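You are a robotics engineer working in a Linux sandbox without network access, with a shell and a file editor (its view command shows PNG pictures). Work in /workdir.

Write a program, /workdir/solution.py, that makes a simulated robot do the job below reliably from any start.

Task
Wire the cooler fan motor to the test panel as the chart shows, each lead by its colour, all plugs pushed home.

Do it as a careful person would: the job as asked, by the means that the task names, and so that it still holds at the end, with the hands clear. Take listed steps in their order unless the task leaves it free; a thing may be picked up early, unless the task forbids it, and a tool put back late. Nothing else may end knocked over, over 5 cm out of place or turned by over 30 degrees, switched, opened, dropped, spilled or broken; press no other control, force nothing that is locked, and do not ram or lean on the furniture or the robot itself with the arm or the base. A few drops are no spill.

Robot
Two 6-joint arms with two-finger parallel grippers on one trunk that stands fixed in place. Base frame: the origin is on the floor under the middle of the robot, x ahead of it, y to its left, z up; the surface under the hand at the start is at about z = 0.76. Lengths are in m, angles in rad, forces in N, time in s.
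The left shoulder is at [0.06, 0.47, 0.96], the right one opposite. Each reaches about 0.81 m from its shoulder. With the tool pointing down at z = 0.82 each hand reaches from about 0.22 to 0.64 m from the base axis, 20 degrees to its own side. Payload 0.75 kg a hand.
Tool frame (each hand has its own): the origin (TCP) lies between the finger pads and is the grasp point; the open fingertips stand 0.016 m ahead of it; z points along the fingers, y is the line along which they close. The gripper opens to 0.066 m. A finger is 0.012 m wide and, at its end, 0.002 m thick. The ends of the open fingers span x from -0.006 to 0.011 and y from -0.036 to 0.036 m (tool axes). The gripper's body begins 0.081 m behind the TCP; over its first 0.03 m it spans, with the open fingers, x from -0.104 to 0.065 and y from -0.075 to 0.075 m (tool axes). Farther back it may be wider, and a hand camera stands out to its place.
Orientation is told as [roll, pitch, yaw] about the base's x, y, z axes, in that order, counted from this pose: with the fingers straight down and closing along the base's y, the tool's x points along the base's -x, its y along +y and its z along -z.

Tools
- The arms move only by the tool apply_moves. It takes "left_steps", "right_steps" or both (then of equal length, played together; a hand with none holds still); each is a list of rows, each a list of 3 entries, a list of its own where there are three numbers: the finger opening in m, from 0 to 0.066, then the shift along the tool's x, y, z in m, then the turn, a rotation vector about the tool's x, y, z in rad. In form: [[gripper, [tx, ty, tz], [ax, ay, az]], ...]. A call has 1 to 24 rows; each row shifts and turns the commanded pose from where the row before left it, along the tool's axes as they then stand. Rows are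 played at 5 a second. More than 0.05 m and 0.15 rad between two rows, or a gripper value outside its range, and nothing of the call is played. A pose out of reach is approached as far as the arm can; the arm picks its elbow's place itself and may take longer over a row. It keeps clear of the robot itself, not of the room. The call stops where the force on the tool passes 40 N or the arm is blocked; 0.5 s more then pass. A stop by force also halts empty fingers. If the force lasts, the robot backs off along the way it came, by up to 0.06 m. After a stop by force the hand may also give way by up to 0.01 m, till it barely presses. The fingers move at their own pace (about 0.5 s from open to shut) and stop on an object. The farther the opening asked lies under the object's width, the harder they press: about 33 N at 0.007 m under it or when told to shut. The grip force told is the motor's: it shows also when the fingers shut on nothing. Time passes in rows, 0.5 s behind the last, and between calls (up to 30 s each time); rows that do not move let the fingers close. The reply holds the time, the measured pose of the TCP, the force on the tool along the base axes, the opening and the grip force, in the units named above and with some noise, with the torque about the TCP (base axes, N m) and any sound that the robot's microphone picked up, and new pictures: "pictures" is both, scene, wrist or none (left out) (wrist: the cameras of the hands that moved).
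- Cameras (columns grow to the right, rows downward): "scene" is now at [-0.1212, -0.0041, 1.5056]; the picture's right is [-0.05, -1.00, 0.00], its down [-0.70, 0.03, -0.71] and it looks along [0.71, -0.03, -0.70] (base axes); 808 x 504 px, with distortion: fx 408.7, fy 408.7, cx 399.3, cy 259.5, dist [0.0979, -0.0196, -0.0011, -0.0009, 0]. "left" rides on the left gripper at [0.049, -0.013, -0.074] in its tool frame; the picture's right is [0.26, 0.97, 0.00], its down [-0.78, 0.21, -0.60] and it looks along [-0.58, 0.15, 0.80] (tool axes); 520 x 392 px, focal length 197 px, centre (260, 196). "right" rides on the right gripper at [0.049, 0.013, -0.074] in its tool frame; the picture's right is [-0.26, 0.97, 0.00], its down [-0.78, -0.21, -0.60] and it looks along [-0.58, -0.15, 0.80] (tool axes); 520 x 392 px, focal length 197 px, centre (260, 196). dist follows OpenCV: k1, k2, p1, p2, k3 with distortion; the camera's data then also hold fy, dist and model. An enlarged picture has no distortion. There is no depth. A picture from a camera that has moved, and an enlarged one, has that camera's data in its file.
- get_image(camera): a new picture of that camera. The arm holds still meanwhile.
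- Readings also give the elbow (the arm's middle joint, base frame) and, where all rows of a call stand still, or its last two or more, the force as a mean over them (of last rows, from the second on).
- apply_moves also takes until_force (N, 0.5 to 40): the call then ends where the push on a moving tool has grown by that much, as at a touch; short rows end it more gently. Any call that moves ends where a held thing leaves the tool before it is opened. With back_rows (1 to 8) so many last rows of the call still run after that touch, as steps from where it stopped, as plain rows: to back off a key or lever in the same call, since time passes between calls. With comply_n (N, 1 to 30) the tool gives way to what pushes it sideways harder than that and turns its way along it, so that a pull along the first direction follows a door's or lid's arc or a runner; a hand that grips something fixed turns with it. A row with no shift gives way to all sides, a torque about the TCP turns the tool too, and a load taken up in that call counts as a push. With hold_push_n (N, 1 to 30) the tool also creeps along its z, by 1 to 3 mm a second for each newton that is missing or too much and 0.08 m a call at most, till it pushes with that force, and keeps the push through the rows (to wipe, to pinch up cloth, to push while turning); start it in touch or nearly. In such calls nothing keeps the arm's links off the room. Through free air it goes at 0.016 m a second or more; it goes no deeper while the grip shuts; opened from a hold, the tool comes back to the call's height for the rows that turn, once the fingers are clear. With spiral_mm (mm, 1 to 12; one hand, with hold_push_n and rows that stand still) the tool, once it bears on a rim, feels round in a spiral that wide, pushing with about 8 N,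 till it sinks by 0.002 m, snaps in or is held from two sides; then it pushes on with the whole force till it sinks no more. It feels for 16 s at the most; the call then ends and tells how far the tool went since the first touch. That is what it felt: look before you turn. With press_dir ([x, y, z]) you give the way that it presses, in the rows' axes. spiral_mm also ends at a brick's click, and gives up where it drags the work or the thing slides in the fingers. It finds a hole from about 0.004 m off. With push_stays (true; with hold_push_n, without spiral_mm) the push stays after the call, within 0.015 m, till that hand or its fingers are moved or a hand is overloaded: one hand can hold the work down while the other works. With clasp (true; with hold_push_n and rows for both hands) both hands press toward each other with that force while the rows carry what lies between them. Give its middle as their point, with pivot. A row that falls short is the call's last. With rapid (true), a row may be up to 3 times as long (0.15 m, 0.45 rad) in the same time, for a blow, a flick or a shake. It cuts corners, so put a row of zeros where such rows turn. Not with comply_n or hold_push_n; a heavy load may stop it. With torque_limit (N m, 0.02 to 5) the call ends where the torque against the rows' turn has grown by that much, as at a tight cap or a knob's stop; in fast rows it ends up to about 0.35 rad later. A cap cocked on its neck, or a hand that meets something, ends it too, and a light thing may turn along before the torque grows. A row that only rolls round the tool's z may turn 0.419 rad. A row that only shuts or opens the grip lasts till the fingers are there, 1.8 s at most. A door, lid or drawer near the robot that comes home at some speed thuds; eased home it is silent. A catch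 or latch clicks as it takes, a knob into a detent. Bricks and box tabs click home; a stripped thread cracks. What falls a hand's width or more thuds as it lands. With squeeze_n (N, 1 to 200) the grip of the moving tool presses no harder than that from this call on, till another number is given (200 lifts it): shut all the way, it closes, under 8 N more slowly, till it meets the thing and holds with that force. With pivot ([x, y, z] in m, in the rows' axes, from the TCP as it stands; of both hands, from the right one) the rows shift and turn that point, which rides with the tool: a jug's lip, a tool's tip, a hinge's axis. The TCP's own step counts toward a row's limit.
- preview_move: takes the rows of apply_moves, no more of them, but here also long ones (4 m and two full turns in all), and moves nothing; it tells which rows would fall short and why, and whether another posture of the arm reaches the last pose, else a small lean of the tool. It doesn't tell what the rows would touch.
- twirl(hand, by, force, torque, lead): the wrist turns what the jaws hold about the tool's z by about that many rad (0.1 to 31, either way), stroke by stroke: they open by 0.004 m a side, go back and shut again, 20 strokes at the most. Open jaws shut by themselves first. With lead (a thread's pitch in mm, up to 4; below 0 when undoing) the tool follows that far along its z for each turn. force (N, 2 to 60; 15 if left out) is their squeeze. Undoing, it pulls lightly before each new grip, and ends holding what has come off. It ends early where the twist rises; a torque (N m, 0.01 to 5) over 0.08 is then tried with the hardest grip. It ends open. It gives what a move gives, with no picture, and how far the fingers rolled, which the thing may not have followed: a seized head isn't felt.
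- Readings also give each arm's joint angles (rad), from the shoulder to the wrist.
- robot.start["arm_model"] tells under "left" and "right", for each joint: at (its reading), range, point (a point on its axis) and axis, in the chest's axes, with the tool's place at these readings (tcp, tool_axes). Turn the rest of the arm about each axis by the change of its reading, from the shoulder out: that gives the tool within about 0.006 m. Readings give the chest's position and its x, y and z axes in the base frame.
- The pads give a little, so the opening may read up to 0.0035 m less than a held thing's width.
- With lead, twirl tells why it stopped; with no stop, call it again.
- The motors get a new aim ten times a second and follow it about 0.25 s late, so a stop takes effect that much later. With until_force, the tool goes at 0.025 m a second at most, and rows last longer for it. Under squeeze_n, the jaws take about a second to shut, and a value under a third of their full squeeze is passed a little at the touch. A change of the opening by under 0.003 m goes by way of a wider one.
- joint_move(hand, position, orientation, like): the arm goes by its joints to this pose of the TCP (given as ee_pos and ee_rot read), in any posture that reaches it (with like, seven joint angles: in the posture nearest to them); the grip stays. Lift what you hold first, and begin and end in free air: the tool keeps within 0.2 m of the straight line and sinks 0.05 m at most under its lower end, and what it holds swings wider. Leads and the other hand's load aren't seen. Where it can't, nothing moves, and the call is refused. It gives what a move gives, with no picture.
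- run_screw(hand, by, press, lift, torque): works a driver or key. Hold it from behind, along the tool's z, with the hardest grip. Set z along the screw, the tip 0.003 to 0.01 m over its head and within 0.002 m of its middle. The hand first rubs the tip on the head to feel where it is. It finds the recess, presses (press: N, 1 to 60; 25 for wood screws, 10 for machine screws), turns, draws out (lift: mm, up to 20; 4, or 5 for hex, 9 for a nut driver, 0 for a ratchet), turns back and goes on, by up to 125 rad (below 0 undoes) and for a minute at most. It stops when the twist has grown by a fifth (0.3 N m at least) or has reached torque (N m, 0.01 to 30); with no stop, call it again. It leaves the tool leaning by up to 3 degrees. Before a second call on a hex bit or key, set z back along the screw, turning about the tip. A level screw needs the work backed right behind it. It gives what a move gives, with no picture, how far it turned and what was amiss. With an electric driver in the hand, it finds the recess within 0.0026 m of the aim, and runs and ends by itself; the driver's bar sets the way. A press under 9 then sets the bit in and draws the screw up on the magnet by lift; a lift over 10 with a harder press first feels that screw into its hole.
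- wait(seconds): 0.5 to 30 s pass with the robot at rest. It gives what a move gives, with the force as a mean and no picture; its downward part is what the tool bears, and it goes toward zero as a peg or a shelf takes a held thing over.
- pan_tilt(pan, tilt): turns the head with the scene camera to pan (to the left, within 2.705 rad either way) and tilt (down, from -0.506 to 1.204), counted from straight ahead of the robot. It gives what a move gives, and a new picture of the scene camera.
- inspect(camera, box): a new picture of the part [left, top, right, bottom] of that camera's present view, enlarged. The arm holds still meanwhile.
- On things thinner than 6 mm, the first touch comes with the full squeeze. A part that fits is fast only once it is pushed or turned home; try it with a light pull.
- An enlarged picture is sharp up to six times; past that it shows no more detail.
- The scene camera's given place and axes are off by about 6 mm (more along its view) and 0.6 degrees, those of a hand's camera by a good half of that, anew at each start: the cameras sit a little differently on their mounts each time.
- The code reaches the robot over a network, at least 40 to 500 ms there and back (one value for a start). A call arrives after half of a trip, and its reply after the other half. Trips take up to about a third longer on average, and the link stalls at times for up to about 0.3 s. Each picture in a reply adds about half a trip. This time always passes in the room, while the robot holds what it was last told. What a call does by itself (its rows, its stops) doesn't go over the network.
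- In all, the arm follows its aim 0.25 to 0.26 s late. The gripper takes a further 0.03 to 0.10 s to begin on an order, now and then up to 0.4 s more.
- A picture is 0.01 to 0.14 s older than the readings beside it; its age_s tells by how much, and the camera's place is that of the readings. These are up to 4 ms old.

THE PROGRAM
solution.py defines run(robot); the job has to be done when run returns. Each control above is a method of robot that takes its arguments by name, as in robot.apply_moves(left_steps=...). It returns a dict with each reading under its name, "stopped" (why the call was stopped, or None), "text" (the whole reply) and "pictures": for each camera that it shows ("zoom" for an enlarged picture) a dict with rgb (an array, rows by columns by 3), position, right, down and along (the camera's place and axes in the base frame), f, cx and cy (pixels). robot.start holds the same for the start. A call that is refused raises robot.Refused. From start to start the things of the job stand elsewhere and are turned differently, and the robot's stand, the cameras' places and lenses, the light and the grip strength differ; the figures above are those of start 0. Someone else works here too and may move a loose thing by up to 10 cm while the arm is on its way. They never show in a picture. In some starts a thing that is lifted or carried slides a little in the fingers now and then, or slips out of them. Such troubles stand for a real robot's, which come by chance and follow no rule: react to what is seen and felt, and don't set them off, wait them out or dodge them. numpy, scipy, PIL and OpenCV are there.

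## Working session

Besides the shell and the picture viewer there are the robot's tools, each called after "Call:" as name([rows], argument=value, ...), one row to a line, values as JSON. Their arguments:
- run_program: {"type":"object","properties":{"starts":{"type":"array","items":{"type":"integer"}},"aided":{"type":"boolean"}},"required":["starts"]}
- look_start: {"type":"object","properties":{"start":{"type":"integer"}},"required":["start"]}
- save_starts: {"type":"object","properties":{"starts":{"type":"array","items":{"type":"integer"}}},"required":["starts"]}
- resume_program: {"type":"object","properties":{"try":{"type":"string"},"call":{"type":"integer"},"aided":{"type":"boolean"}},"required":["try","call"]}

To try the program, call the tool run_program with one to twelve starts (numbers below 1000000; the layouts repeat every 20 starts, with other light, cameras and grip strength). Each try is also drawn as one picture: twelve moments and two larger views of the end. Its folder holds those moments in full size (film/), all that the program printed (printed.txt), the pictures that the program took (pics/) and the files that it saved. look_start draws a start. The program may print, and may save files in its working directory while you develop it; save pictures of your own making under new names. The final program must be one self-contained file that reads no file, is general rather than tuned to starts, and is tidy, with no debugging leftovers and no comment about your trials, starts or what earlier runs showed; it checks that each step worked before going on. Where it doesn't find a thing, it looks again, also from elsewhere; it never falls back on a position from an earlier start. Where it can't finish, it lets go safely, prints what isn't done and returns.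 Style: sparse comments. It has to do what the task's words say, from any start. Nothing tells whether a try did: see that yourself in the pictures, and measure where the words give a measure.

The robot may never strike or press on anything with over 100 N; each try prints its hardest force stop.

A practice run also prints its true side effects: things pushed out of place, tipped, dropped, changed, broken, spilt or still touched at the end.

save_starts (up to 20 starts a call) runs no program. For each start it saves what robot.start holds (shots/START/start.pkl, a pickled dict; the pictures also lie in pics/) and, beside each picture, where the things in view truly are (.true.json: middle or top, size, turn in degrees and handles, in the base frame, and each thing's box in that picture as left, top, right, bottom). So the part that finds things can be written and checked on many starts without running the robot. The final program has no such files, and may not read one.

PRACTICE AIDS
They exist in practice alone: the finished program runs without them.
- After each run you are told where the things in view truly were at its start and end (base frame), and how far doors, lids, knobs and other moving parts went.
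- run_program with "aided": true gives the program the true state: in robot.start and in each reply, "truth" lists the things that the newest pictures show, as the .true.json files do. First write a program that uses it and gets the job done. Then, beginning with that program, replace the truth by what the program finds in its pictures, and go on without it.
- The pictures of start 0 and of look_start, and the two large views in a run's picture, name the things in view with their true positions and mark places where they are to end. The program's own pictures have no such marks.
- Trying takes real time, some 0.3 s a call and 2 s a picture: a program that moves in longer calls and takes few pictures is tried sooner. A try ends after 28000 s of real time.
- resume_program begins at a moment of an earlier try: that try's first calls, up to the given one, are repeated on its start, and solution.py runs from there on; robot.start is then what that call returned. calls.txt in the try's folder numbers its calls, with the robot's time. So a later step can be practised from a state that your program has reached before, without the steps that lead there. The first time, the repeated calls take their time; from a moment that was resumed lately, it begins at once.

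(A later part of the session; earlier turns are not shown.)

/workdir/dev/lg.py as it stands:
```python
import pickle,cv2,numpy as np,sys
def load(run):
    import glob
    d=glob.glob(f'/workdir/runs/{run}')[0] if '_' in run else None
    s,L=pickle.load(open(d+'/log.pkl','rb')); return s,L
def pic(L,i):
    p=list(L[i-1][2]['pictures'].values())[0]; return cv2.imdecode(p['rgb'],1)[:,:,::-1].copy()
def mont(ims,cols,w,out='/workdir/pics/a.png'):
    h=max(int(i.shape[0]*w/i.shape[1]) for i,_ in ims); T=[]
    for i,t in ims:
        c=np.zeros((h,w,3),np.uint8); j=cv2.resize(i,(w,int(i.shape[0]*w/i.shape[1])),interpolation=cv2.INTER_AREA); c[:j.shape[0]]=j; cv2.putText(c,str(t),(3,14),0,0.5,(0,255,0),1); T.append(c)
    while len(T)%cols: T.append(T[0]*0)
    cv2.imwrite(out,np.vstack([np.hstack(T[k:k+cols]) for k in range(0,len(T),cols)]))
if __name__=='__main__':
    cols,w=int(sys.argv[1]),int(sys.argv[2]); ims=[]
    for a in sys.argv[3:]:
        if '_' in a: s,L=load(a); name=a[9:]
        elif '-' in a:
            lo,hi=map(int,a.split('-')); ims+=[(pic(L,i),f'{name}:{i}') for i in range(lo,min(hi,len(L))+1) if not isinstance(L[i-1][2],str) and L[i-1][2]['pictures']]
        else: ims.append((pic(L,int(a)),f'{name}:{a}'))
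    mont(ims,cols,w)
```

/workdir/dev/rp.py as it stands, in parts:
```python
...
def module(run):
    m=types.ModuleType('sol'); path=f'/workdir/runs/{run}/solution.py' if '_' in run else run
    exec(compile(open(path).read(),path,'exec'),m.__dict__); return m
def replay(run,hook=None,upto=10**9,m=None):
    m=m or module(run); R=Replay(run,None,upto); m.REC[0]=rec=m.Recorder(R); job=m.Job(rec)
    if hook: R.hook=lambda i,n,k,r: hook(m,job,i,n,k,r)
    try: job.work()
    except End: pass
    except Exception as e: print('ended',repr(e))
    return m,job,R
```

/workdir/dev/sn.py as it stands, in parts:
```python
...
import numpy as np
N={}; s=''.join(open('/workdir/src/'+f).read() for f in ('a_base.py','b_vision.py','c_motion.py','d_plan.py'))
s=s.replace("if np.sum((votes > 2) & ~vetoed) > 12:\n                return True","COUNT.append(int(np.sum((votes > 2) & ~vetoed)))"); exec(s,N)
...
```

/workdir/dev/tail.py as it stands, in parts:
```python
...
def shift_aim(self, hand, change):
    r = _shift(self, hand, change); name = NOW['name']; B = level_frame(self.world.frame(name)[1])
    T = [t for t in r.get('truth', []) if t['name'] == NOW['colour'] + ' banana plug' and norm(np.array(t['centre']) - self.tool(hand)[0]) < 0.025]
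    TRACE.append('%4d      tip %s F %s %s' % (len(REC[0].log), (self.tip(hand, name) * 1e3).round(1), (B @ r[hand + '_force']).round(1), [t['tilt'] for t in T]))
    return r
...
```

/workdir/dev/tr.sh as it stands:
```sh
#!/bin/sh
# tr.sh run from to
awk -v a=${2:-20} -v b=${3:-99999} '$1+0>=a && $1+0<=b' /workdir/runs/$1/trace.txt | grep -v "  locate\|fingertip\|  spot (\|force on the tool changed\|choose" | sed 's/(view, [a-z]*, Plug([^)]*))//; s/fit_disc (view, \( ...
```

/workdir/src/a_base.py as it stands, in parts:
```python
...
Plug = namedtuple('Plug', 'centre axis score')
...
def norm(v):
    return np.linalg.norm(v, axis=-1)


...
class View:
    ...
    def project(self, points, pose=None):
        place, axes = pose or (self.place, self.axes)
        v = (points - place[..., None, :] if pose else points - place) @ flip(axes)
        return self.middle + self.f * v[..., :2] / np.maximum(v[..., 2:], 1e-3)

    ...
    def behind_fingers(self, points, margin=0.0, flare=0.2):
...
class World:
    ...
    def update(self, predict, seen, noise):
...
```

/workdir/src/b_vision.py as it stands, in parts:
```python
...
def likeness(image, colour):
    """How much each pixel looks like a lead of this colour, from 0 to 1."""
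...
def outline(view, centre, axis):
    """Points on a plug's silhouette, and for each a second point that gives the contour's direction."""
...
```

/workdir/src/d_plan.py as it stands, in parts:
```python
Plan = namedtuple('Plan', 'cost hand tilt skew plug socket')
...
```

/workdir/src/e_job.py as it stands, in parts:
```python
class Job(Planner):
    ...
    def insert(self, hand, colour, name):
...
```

View /workdir/pics/a.png

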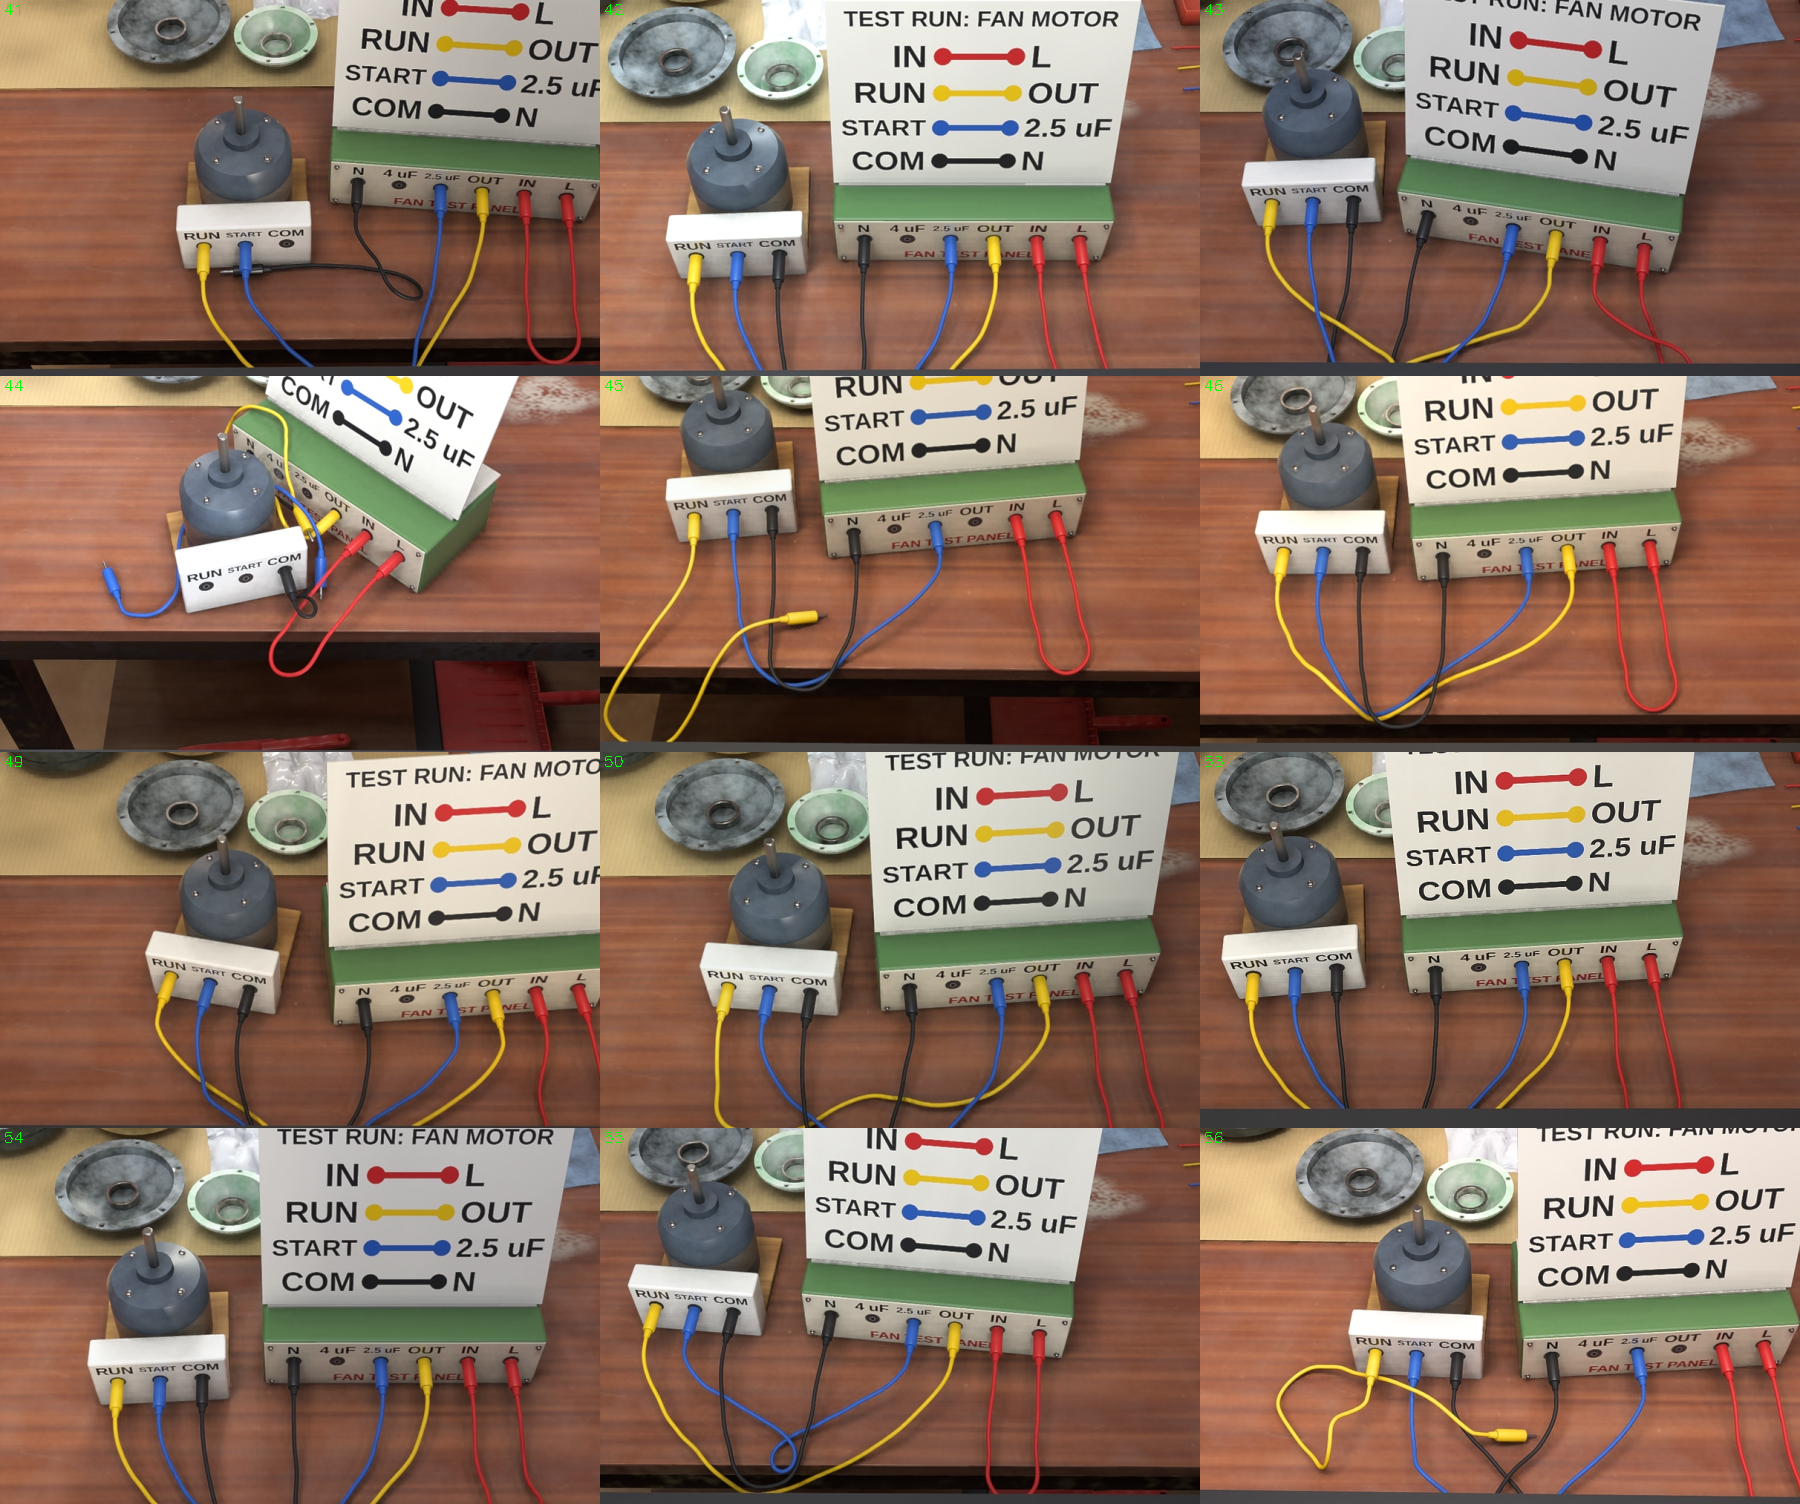

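```bash
cd /workdir; cat > dev/ts.sh <<'E'
#!/bin/sh
# short trace: ts.sh run from to
awk -v a=${2:-20} -v b=${3:-99999} '$1+0>=a && $1+0<=b' /workdir/runs/$1/trace.txt | grep -v "  locate\|fingertip\|force on the tool changed\|choose\|  tip \[\|held_plug\|fit_disc\|sight\|audit\|> look\|> insert\|None snap\|  approach (\|loose_plugs\|TRUTH\|PEEK \(lifted\|hanging\|waiting\|above\|down\)\|> recover\|  spot (\|socketed" | grep -v "\(pick\|insert\|hang\|unplug\) SETBACK" | sed 's/(view, [a-z]*, Plug([^)]*))//; s/touch_down ([a-z]*, \[[^]]*\], R)/td/; s/Plan(//; s/Plug(//; s/  */ /g; s/\[ /[/g' | cut -c1-${W:-110}
E
chmod +x dev/ts.sh; dev/ts.sh 016_start44 20 330 | head -70; echo; grep -n "SETBACK" runs/016_start44/trace.txt | head -3
```

```text
 23 > pick (yellow, 0.7 left t16 s0 [450.4 218.6 765.8],[-0.49 -0.87 0.01],1.00) RUN))
 28 td -> -0.0006
 31 > hang (left, yellow, RUN, 0)
 39 PEEK touch tcp (431,-50,511) yaw -48 tilt 85 (415,-54,25|16|133)
 42 PEEK laid tcp (459,336,97) yaw 30 tilt 50 (409,-34,6|90|-174)
 63 push (left, RUN, 0.0000, 0.0003) -> True
 69 > pick (yellow, 3.1 right t26 s36 [399. -33. 765.8],[0.11 -0.99 -0. ],0.99) OUT))
 74 td -> -0.0015
 99 push (right, OUT, 0.0000, 0.0003) -> True
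 105 > pick (blue, 5.8 left t36 s-12 [439. 142. 765.8],[0.48 -0.88 -0. ],0.90) START))
 109 STRAYS 6 blocking 0 t>=16 h 38-44
 111 td -> 0.0250
 117 > pick (blue, 5.8 left t36 s-12 [438.9 142. 765.8],[0.48 -0.88 -0. ],0.90) START))
 123 td -> 0.0243
 129 > pick (blue, 5.8 left t36 s-12 [438.9 142. 765.8],[0.48 -0.88 -0. ],0.88) START))
 135 td -> 0.0229
 141 > pick (blue, 5.8 left t36 s-12 [438.9 142. 765.8],[0.48 -0.88 -0. ],0.90) START))
 145 STRAYS 1 blocking 0 t>=16 h 42-42
 147 td -> 0.0218
 153 > pick (blue, 5.7 left t36 s-12 [438.5 141.7 765.8],[0.47 -0.88 -0. ],0.88) START))
 159 td -> 0.0248
 165 > pick (blue, 5.7 left t36 s-12 [438.5 141.8 765.8],[0.47 -0.88 -0. ],0.88) START))
 171 td -> 0.0219
 177 > pick (blue, 5.7 left t36 s-12 [438.5 141.8 765.8],[0.47 -0.88 -0. ],0.89) START))
 181 STRAYS 1 blocking 0 t>=16 h 42-42
 183 td -> 0.0218
 189 > pick (black, 1.4 right t26 s0 [592.2 -358.2 765.9],[-0.34 0.94 -0. ],0.97) N))
 194 td -> -0.0019
 197 > hang (right, black, N, 0)
 206 PEEK touch tcp (440,95,368) yaw 22 tilt 96 (437,105,26|4|19)
 209 PEEK laid tcp (422,-144,98) yaw -41 tilt 61 (427,92,6|87|-16)
 231 push (right, N, 0.3491, 0.0003) -> True
 237 > pick (black, 0.5 left t21 s0 [421.3 90.4 765.9],[0.38 0.93 0. ],0.96) COM))
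 246 td -> 0.0057
 271 > regrip (left, COM)
 278 push (left, COM, -0.1745, 0.0003) -> True
 284 > pick (red, 0.9 right t26 s0 [388. -335.2 765.8],[-0.05 1. 0. ],0.93) IN))
 289 td -> -0.0015
 316 push (right, IN, -0.1745, 0.0003) -> True
 322 > pick (red, 0.2 right t26 s0 [427.3 -305.2 765.8],[0.82 -0.57 -0. ],0.99) L))
 327 td -> -0.0010

105: 111   pick SETBACK the fingers came down on something
118: 123   pick SETBACK the fingers came down on something
131: 135   pick SETBACK the fingers came down on something
```

```bash
cd /workdir; python3 dev/lg.py 3 520 016_start44 102 107 109 016_start45 20 016_start56 20 016_start41 20 ; dev/ts.sh 016_start44 345 500 | head -40;  python3 - <<'E'
import sys; sys.path.insert(0,'dev')
from lg import *
st,L=load('016_start44')
for i in range(105,114):
    n,k,r=L[i-1]
    if n=='apply_moves': print(i,r['left_ee_pos'],r['left_ee_rot'],r['left_force'],r['stopped'], r['left_joint angles'])
E
```

```text
 352 push (right, L, 0.0000, 0.0003) -> True
 358 > pick (blue, 4.2 left t26 s36 [400.3 124.6 765.8],[0.39 -0.92 -0. ],0.89) START))
 362 STRAYS 129 blocking 22 t>=0 h 12-34
 368 td -> 0.0019
 369 ! stopped in row 1 (left hand): the force on the tool passed its limit at 40 N (the readings are from aft
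 375 > pick (blue, 4.8 left t36 s12 [413.2 125.1 765.8],[0.89 -0.45 -0. ],0.82) START))
 379 STRAYS 113 blocking 2 t>=2 h 2-38
 386 td -> -0.0018
 389 > hang (left, blue, START, 0)
 391 ! None pop 
 394 ! None thud, thud 
 394 > lay (left, blue)
 399 td -> 0.0016
 405 > unplug (N)
 408 > pick (blue, 2.3 left t21 s0 [499.9 260.3 765.8],[0.76 0.65 -0. ],0.93) START))
 415 td -> -0.0013
 418 > hang (left, blue, START, 0)
 426 PEEK touch tcp (380,-45,437) yaw -18 tilt 99 (390,-54,22|32|93)
 429 PEEK laid tcp (448,259,95) yaw 30 tilt 64 (389,-33,8|98|-77)
 430 > lay (left, blue)
 431 lay SETBACK the left arm did not get through
 432 ! None thud 
 436 > pick (blue, 2.4 left t21 s0 [407.5 224.5 765.8],[0.53 0.85 -0. ],1.00) START))
 442 td -> -0.0009
 445 > hang (left, blue, START, 0.0300)
 453 PEEK touch tcp (373,-32,434) yaw -19 tilt 88 (377,-14,24|25|-101)
 456 PEEK laid tcp (453,269,97) yaw 29 tilt 52 (385,-23,15|56|-129)
 460 ! stopped in row 4 (left hand): the force on the tool passed its limit at 40 N (the readings are from aft
 460 > lay (left, blue)
 462 td -> -0.0005
 468 > pick (blue, 2.2 left t26 s0 [469. 237.5 765.8],[0.79 0.61 -0. ],1.00) START))
 473 td -> -0.0012
 477 ! stopped in row 13 (left hand): the force on the tool passed its limit at 40 N (the readings are from af
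 477 > lay (left, blue)
 479 td -> -0.0004
106 [0.4452, 0.1517, 0.8514] [-0.03, -0.625, -1.208] [-7.8, 5.4, 1.9] None [0.536, 0.426, 0.0, 1.852, 0.862, 0.536, -1.368]
108 [0.4479, 0.1465, 0.8114] [-0.025, -0.65, -1.22] [0.5, 1.4, 7.6] None [0.536, 0.529, 0.0, 1.857, 1.073, 0.473, -1.606]
110 [0.4482, 0.1467, 0.8053] [-0.033, -0.651, -1.204] [-0.2, 0.8, 14.1] None [0.534, 0.543, 0.0, 1.859, 1.108, 0.466, -1.634]
111 [0.4496, 0.1461, 0.8061] [-0.021, -0.658, -1.22] [-3.3, 1.6, 3.8] stopped in row 2 (left hand): the force on the tool changed by as much as was asked; the commanded pose now lies on the row's line, as far along as the tool got [0.534, 0.545, 0.0, 1.859, 1.124, 0.464, -1.66]
112 [0.4496, 0.146, 0.8063] [-0.021, -0.66, -1.22] [-2.9, 1.7, 4.5] None [0.534, 0.545, 0.0, 1.859, 1.124, 0.464, -1.66]
113 [0.4422, 0.1655, 0.8549] [-0.039, -0.658, -1.202] [7.2, -4.5, -4.5] None [0.499, 0.396, 0.0, 1.909, 0.967, 0.541, -1.496]Traceback (most recent call last):
  File "/workdir/dev/lg.py", line 20, in <module>
    else: ims.append((pic(L,int(a)),f'{name}:{a}'))
                      ~~~^^^^^^^^^^
  File "/workdir/dev/lg.py", line 7, in pic
    p=list(L[i-1][2]['pictures'].values())[0]; return cv2.imdecode(p['rgb'],1)[:,:,::-1].copy()
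      ~~~~~~~~~~~~~~~~~~~~~~~~~~~~~~~~~~~~^^^
IndexError: list index out of range
```

View /workdir/pics/a.png

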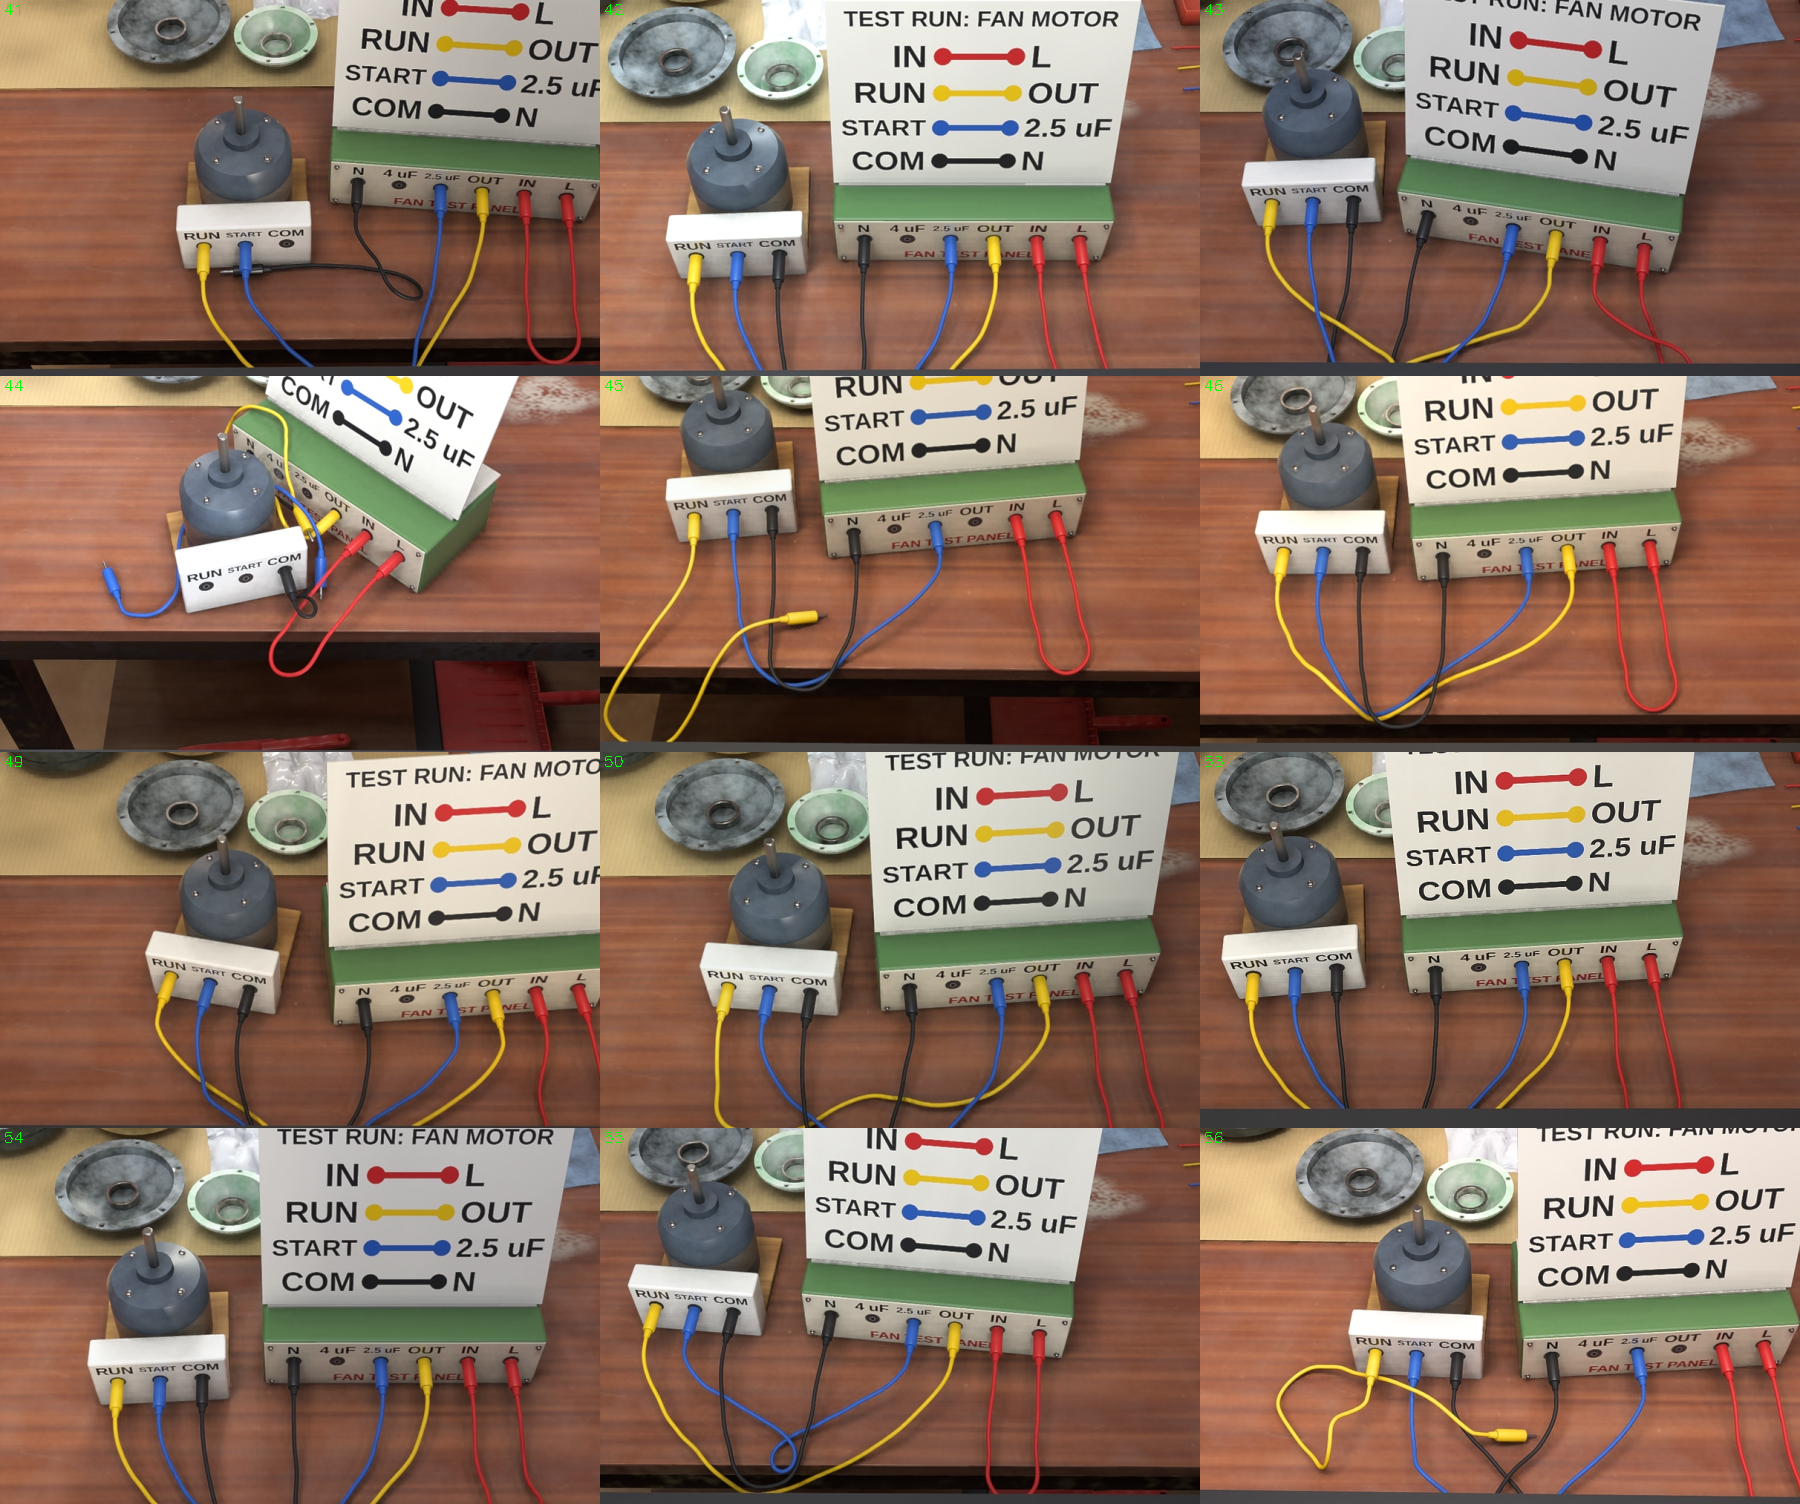

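```bash
cd /workdir; python3 dev/lg.py 3 520 016_start44 103 107 109 && echo ok; for s in 45 56; do echo == $s; dev/ts.sh 016_start$s 20 300 | head -34; done
```

```text
ok
== 45
 23 > pick (yellow, 1.1 left t21 s12 [399.5 274.1 765.8],[-0.6 -0.8 0. ],1.00) RUN))
 28 td -> 0.0002
 31 > hang (left, yellow, RUN, 0)
 39 PEEK touch tcp (377,-21,510) yaw -38 tilt 90 (367,-13,25|12|147)
 42 PEEK laid tcp (364,367,99) yaw 41 tilt 54 (361,12,6|90|-160)
 64 push (left, RUN, 0.0000, 0.0003) -> True
 70 > pick (yellow, 1.8 left t31 s0 [356.9 12.3 765.8],[0.37 -0.93 -0. ],1.00) OUT))
 75 td -> -0.0009
 101 > regrip (left, OUT)
 110 ! stopped in row 1 (left hand): the arm was blocked; the commanded pose is now the measured one None 
 111 push (left, OUT, -0.6981, 0.0003) -> False
 115 > lay (left, yellow)
 118 td -> 0.0019
 124 > pick (yellow, 0.4 right t26 s0 [307.9 -53.6 765.8],[0.43 -0.9 -0. ],0.99) OUT))
 129 td -> -0.0000
 142 push (right, OUT, 0.0000, 0.0003) -> False
 160 > regrip (right, OUT)
 162 regrip SETBACK the fingers did not close on the yellow plug alone
 162 push SETBACK the fingers did not close on the yellow plug alone
 168 > unplug (RUN)
 184 ! None pop 
 185 pull (left, RUN) -> True
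 187 > hang (left, yellow, RUN, 0.0300)
 195 PEEK touch tcp (360,0,512) yaw -22 tilt 92 (350,-4,23|30|149)
 198 PEEK laid tcp (365,389,101) yaw 41 tilt 57 (296,57,6|90|-167)
 220 push (left, RUN, 0.0000, 0.0003) -> True
 226 > pick (yellow, 4.3 left t36 s-36 [298.1 58.2 765.8],[0.36 -0.93 -0. ],1.00) OUT))
 232 td -> -0.0015
 258 ! stopped in row 2 (left hand): the arm was blocked; the commanded pose is now the measured one None 
 259 > regrip (left, OUT)
 261 regrip SETBACK the fingers did not close on the yellow plug alone
 261 push SETBACK the fingers did not close on the yellow plug alone
 267 > pick (yellow, 1.5 right t31 s24 [409.8 -81.7 765.8],[0.61 -0.79 -0.01],1.00) OUT))
 273 STRAYS 4 blocking 0 t>=14 h 38-42
== 56
 23 > pick (yellow, 0.6 left t16 s0 [306.8 185.9 765.8],[0.53 -0.85 -0. ],0.97) RUN))
 28 td -> -0.0008
 31 > hang (left, yellow, RUN, 0)
 39 PEEK touch tcp (279,-100,513) yaw -49 tilt 85 (267,-101,25|14|132)
 42 PEEK laid tcp (296,288,99) yaw 30 tilt 50 (263,-79,6|90|-169)
 63 push (left, RUN, 0.0000, 0.0003) -> True
 69 > pick (yellow, 0.9 right t26 s-12 [261.7 -80.2 765.8],[0.26 -0.96 -0. ],0.98) OUT))
 79 td -> 0.0001
 104 > regrip (right, OUT)
 106 regrip SETBACK the fingers did not close on the yellow plug alone
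 106 push SETBACK the fingers did not close on the yellow plug alone
 112 > pick (yellow, 0.5 right t26 s12 [302.1 -193.1 765.8],[0.65 -0.76 -0.01],1.00) OUT))
 120 td -> -0.0010
 145 > regrip (right, OUT)
 147 regrip SETBACK the fingers did not close on the yellow plug alone
 147 push SETBACK the fingers did not close on the yellow plug alone
 153 > unplug (RUN)
 167 ! None pop 
 168 pull (left, RUN) -> True
 170 > hang (left, yellow, RUN, 0.0300)
 178 PEEK touch tcp (265,-65,510) yaw -34 tilt 97 (273,-99,26|11|150)
 181 PEEK laid tcp (293,320,94) yaw 30 tilt 62 (267,-73,6|90|-170)
 202 > regrip (left, RUN)
 211 push (left, RUN, 0.0000, 0.0003) -> True
 217 > pick (yellow, 0.7 right t26 s0 [260.2 -69.7 765.8],[0.11 -0.99 -0. ],0.98) OUT))
 226 td -> -0.0000
 256 > regrip (right, OUT)
 258 regrip SETBACK the fingers did not close on the yellow plug alone
 258 push SETBACK the fingers did not close on the yellow plug alone
 264 > pick (yellow, 0.4 right t26 s0 [291.9 -237.9 765.8],[0.47 -0.88 -0.01],1.00) OUT))
 269 td -> -0.0013
 296 > regrip (right, OUT)
 298 regrip SETBACK the fingers did not close on the yellow plug alone
 298 push SETBACK the fingers did not close on the yellow plug alone
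```

```bash
cd /workdir; dev/tr.sh 016_start56 83 106; dev/tr.sh 016_start45 79 101 | grep -v "tip \[[0-9]"; grep -n "fit_disc" runs/016_start56/trace.txt | sed -n 3,6p | cut -c1-20;
```

```text
 85 PEEK waiting tcp (283,-191,89) yaw 4 tilt 37 (326,114,42|90|76)
 86 sight (view, 1) -> {L,2.5 uF,4 uF,N}
 88 held_plug -> Plug([-3.8 -0. 15.8],[-0.86 -0.02 0.52],0.75)
 88 disc [0.3444 -0.1894 0.802 ] 0.0080) -> ([0.3444 -0.1886 0.8019], 0.4500)
 90 held_plug -> Plug([-3.7 -0.2 15.8],[-0.85 -0.03 0.53],0.87)
 90 disc [0.3443 -0.1894 0.802 ] 0.0040) -> ([0.3443 -0.1891 0.802 ], 0.5000)
 92 tip [-4.3 1.2 0.4] F [-1.4 -1. 3.7] [97]
 93 tip [-2.5 -0.3 0.4] F [-2.3 -2.1 1.5] [97]
 94 tip [-0.2 -1.4 0.6] F [-2.4 -1.9 1.1] [97]
 95 tip [2.4 -0.6 0.3] F [-3.1 -4.4 2.7] [97]
 96 tip [4.6 -0.1 0.7] F [-2.9 -4.3 3. ] [97]
 97 tip [5.2 1.3 -0.1] F [-5.6 -4.1 3.4] [97]
 98 tip [5.5 1.8 -0.6] F [-8.5 -3.2 2.9] [97]
 99 tip [5.6 1.8 -0.7] F [-11.8 -5.6 3.6] [97]
 100 tip [5.7 2.3 -1.1] F [-14.4 -3.1 4.6] [97]
 101 tip [5.8 2.2 -1.4] F [-17.8 -4.5 4.9] [97]
 102 tip [5.9 2. -1.6] F [-21.3 -5.5 3.2] [98]
 103 tip [6.1 1.9 -2.1] F [-23. -2.9 4.2] [98]
 104 tip [5.6 2.5 -2.2] F [-2.5 2.8 0.9] [99]
 104 > regrip (right, OUT)
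 106 regrip SETBACK the fingers did not close on the yellow plug alone
 106 push SETBACK the fingers did not close on the yellow plug alone
 106 insert SETBACK the fingers did not close on the yellow plug alone
 106 > recover ()
 81 PEEK waiting tcp (382,-87,83) yaw 1 tilt 58 (431,217,42|91|145)
 82 sight (view, 1) -> {IN,L}
 84 held_plug -> Plug([-4.3 0.9 18.3],[-0.83 0.01 0.56],0.88)
 84 disc [0.4479 -0.0827 0.802 ] 0.0080) -> ([0.4478 -0.0825 0.8023], 0.6250)
 86 held_plug -> Plug([-4.4 0.7 18.4],[-0.83 0.01 0.56],0.89)
 86 disc [0.4479 -0.0826 0.802 ] 0.0040) -> ([0.4479 -0.0826 0.8022], 0.4250)
 88 tip [-6.3 -0.5 0.4] F [-0.6 5.7 3.2] [93]
 89 tip [-3.1 0.8 0.4] F [-2.4 6.2 2.7] [93]
 90 tip [-1. 0.2 0.7] F [-2.7 9.7 3.1] [93]
 101 > regrip (left, OUT)
75:  88   fit_disc (
77:  90   fit_disc (
114: 128   fit_disc 
116: 130   fit_disc 
```

```bash
cd /workdir; cat > dev/g4.py <<'E'
import sys; sys.path.insert(0,'/workdir/dev')
from rp import *
import numpy as np
ims=[]
for a in sys.argv[1:]:
    run,ns=a.split(':'); ns=list(map(int,ns.split(','))); m=module(run); last={}
    def hook(m,job,i,n,k,r): last.update(i=i,r=r)
    _h=m.held_plug
    def held(v,colour,guess,_h=_h,m=m,ns=ns,run=run):
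        res=_h(v,colour,guess)
        if last['i'] in ns:
            p,rot=v.tool; im=np.clip(255*(v.image/255)**0.8,0,255).astype(np.uint8)[:,:,::-1].copy()
            pts=m.outline(v,p+rot@res.centre,rot@res.axis)[0]; hid=v.behind_fingers(pts)
            for (x,y),h in zip(v.project(pts),hid): cv2.circle(im,(int(x),int(y)),1,(0,0,255) if h else (0,255,0),-1)
            ims.append((im,run[9:]+':%d'%last['i']))
            T=[t for t in last['r']['truth'] if t['name']==colour+' banana plug' and m.norm(np.array(t['centre'])-p)<0.03]
            print(run,last['i'],'guess pitch %.0f'%np.degrees(np.arcsin(guess.axis[2])),'fit %.0f'%np.degrees(np.arcsin(res.axis[2])),'world tilt %.0f'%(90+np.degrees(np.arcsin((rot@res.axis)[2]))),res.score,[(t['tilt'],((p+rot@(res.centre+0.002*res.axis)-t['centre'])*1e3).round(1)) for t in T])
        return res
    m.held_plug=held
    replay(run,hook,upto=max(ns),m=m)
mont(ims,3,520)
E
grep held_plug runs/016_start56/trace.txt | head -12 | cut -c1-170; python3 dev/g4.py 016_start56:82,88,90 016_start45:78,84,86
```

```text
  31   held_plug (view, yellow, Plug([ 0.4  0.  13. ],[-0.96  0.    0.28],0.00)) -> Plug([-0.6  0.  11.8],[-0.96  0.    0.27],0.86)
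  47   held_plug (view, yellow, Plug([-0.6  0.  11.8],[-0.96  0.    0.27],0.86)) -> Plug([-1.2  0.5 12.6],[-0.96 -0.    0.26],0.93)
  49   held_plug (view, yellow, Plug([-1.2  0.5 12.6],[-0.96 -0.    0.26],0.93)) -> Plug([-1.   0.3 12.8],[-0.97 -0.01  0.26],0.90)
  82   held_plug (view, yellow, Plug([ 1.   0.  14.4],[-0.9   0.    0.44],0.00)) -> Plug([-0.2 -0.5 13.1],[-0.9   0.01  0.43],0.50)
  88   held_plug (view, yellow, Plug([ 1.   0.  14.4],[-0.9   0.    0.44],0.00)) -> Plug([-3.8 -0.  15.8],[-0.86 -0.02  0.52],0.75)
  90   held_plug (view, yellow, Plug([-3.8 -0.  15.8],[-0.86 -0.02  0.52],0.75)) -> Plug([-3.7 -0.2 15.8],[-0.85 -0.03  0.53],0.87)
 123   held_plug (view, yellow, Plug([ 1.6  0.  15. ],[-0.85  0.    0.53],0.00)) -> Plug([-8.4 -0.9 18.9],[-0.91  0.01  0.42],0.78)
 128   held_plug (view, yellow, Plug([-8.4 -0.9 18.9],[-0.91  0.01  0.42],0.78)) -> Plug([-12.4  -1.   21.1],[-0.89  0.    0.46],0.86)
 130   held_plug (view, yellow, Plug([-12.4  -1.   21.1],[-0.89  0.    0.46],0.86)) -> Plug([-12.7  -1.1  21.4],[-0.89 -0.01  0.45],0.75)
 170   held_plug (view, yellow, Plug([ 1.   0.  14.3],[-0.9   0.    0.43],0.00)) -> Plug([-2.5 -0.2 11.3],[-0.88  0.04  0.47],0.93)
 186   held_plug (view, yellow, Plug([-2.5 -0.2 11.3],[-0.88  0.04  0.47],0.93)) -> Plug([-2.1 -0.2 11.2],[-0.89  0.02  0.46],0.83)
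 188   held_plug (view, yellow, Plug([-2.1 -0.2 11.2],[-0.89  0.02  0.46],0.83)) -> Plug([-2.7 -0.5 11.2],[-0.89  0.02  0.46],0.96)
016_start56 82 guess pitch 26 fit 26 world tilt 91 0.5 [(92, array([-2.3, -0.8,  1.8]))]
016_start56 88 guess pitch 26 fit 31 world tilt 85 0.75 [(91, array([ 1.7, -2.6, -1. ]))]
016_start56 90 guess pitch 31 fit 32 world tilt 89 0.8695652173913043 [(96, array([ 1.8, -2.8,  0.1]))]
016_start45 78 guess pitch 31 fit 33 world tilt 88 0.8571428571428571 [(90, array([ 2. , -4.8, -1. ]))]
016_start45 84 guess pitch 33 fit 34 world tilt 89 0.875 [(93, array([ 4.8, -2.4, -0.7]))]
016_start45 86 guess pitch 34 fit 34 world tilt 90 0.8947368421052632 [(93, array([ 5.5, -2.3, -0.8]))]
```

View /workdir/pics/a.png

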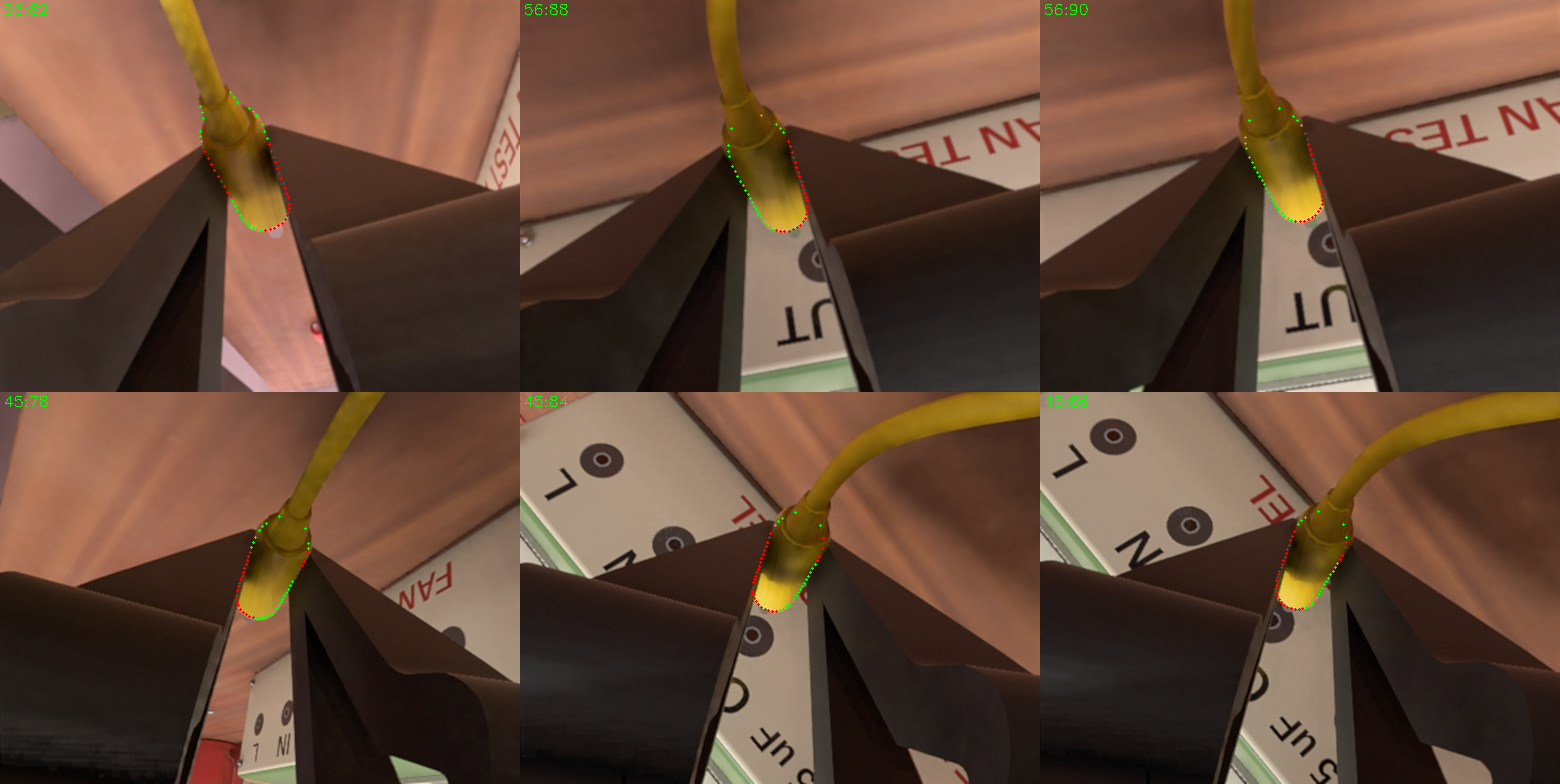

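```bash
cd /workdir; cat > dev/m1.py <<'E'
import sys; sys.path.insert(0,'dev')
from lg import *
exec(''.join(open('src/'+f).read() for f in ('a_base.py','b_vision.py')))
ims=[]
for run,i,pts in (('016_start56',88,[(225,130),(215,100),(245,165),(270,210),(150,100),(300,100),(200,50)]),('016_start45',84,[(285,130),(295,110),(275,160),(255,200),(400,150),(250,60)])):
    s,L=load(run); im=pic(L,i); f=cv2.GaussianBlur(im[:,:,::-1].astype(np.float32),(0,0),0.7)
    print([tuple(int(c) for c in f[y,x]) for x,y in pts])
    r,g,b=np.moveaxis(f,-1,0)
    g3=lambda m:np.repeat((255*np.clip(m,0,1)).astype(np.uint8)[...,None],3,-1)
    ims+=[(im[:280,120:400],run),(g3(likeness(f,'yellow'))[:280,120:400],'old'),(g3((g-b)/(g+8))[:280,120:400],'sat'),(g3(g/(r+1))[:280,120:400],'g/r')]
mont(ims,4,350)
E
python3 dev/m1.py
```

```text
[(70, 46, 3), (76, 48, 3), (73, 52, 15), (175, 133, 25), (90, 51, 38), (123, 69, 50), (95, 59, 5)]
[(79, 52, 2), (89, 59, 3), (70, 51, 9), (224, 176, 27), (122, 69, 46), (144, 84, 55)]
```

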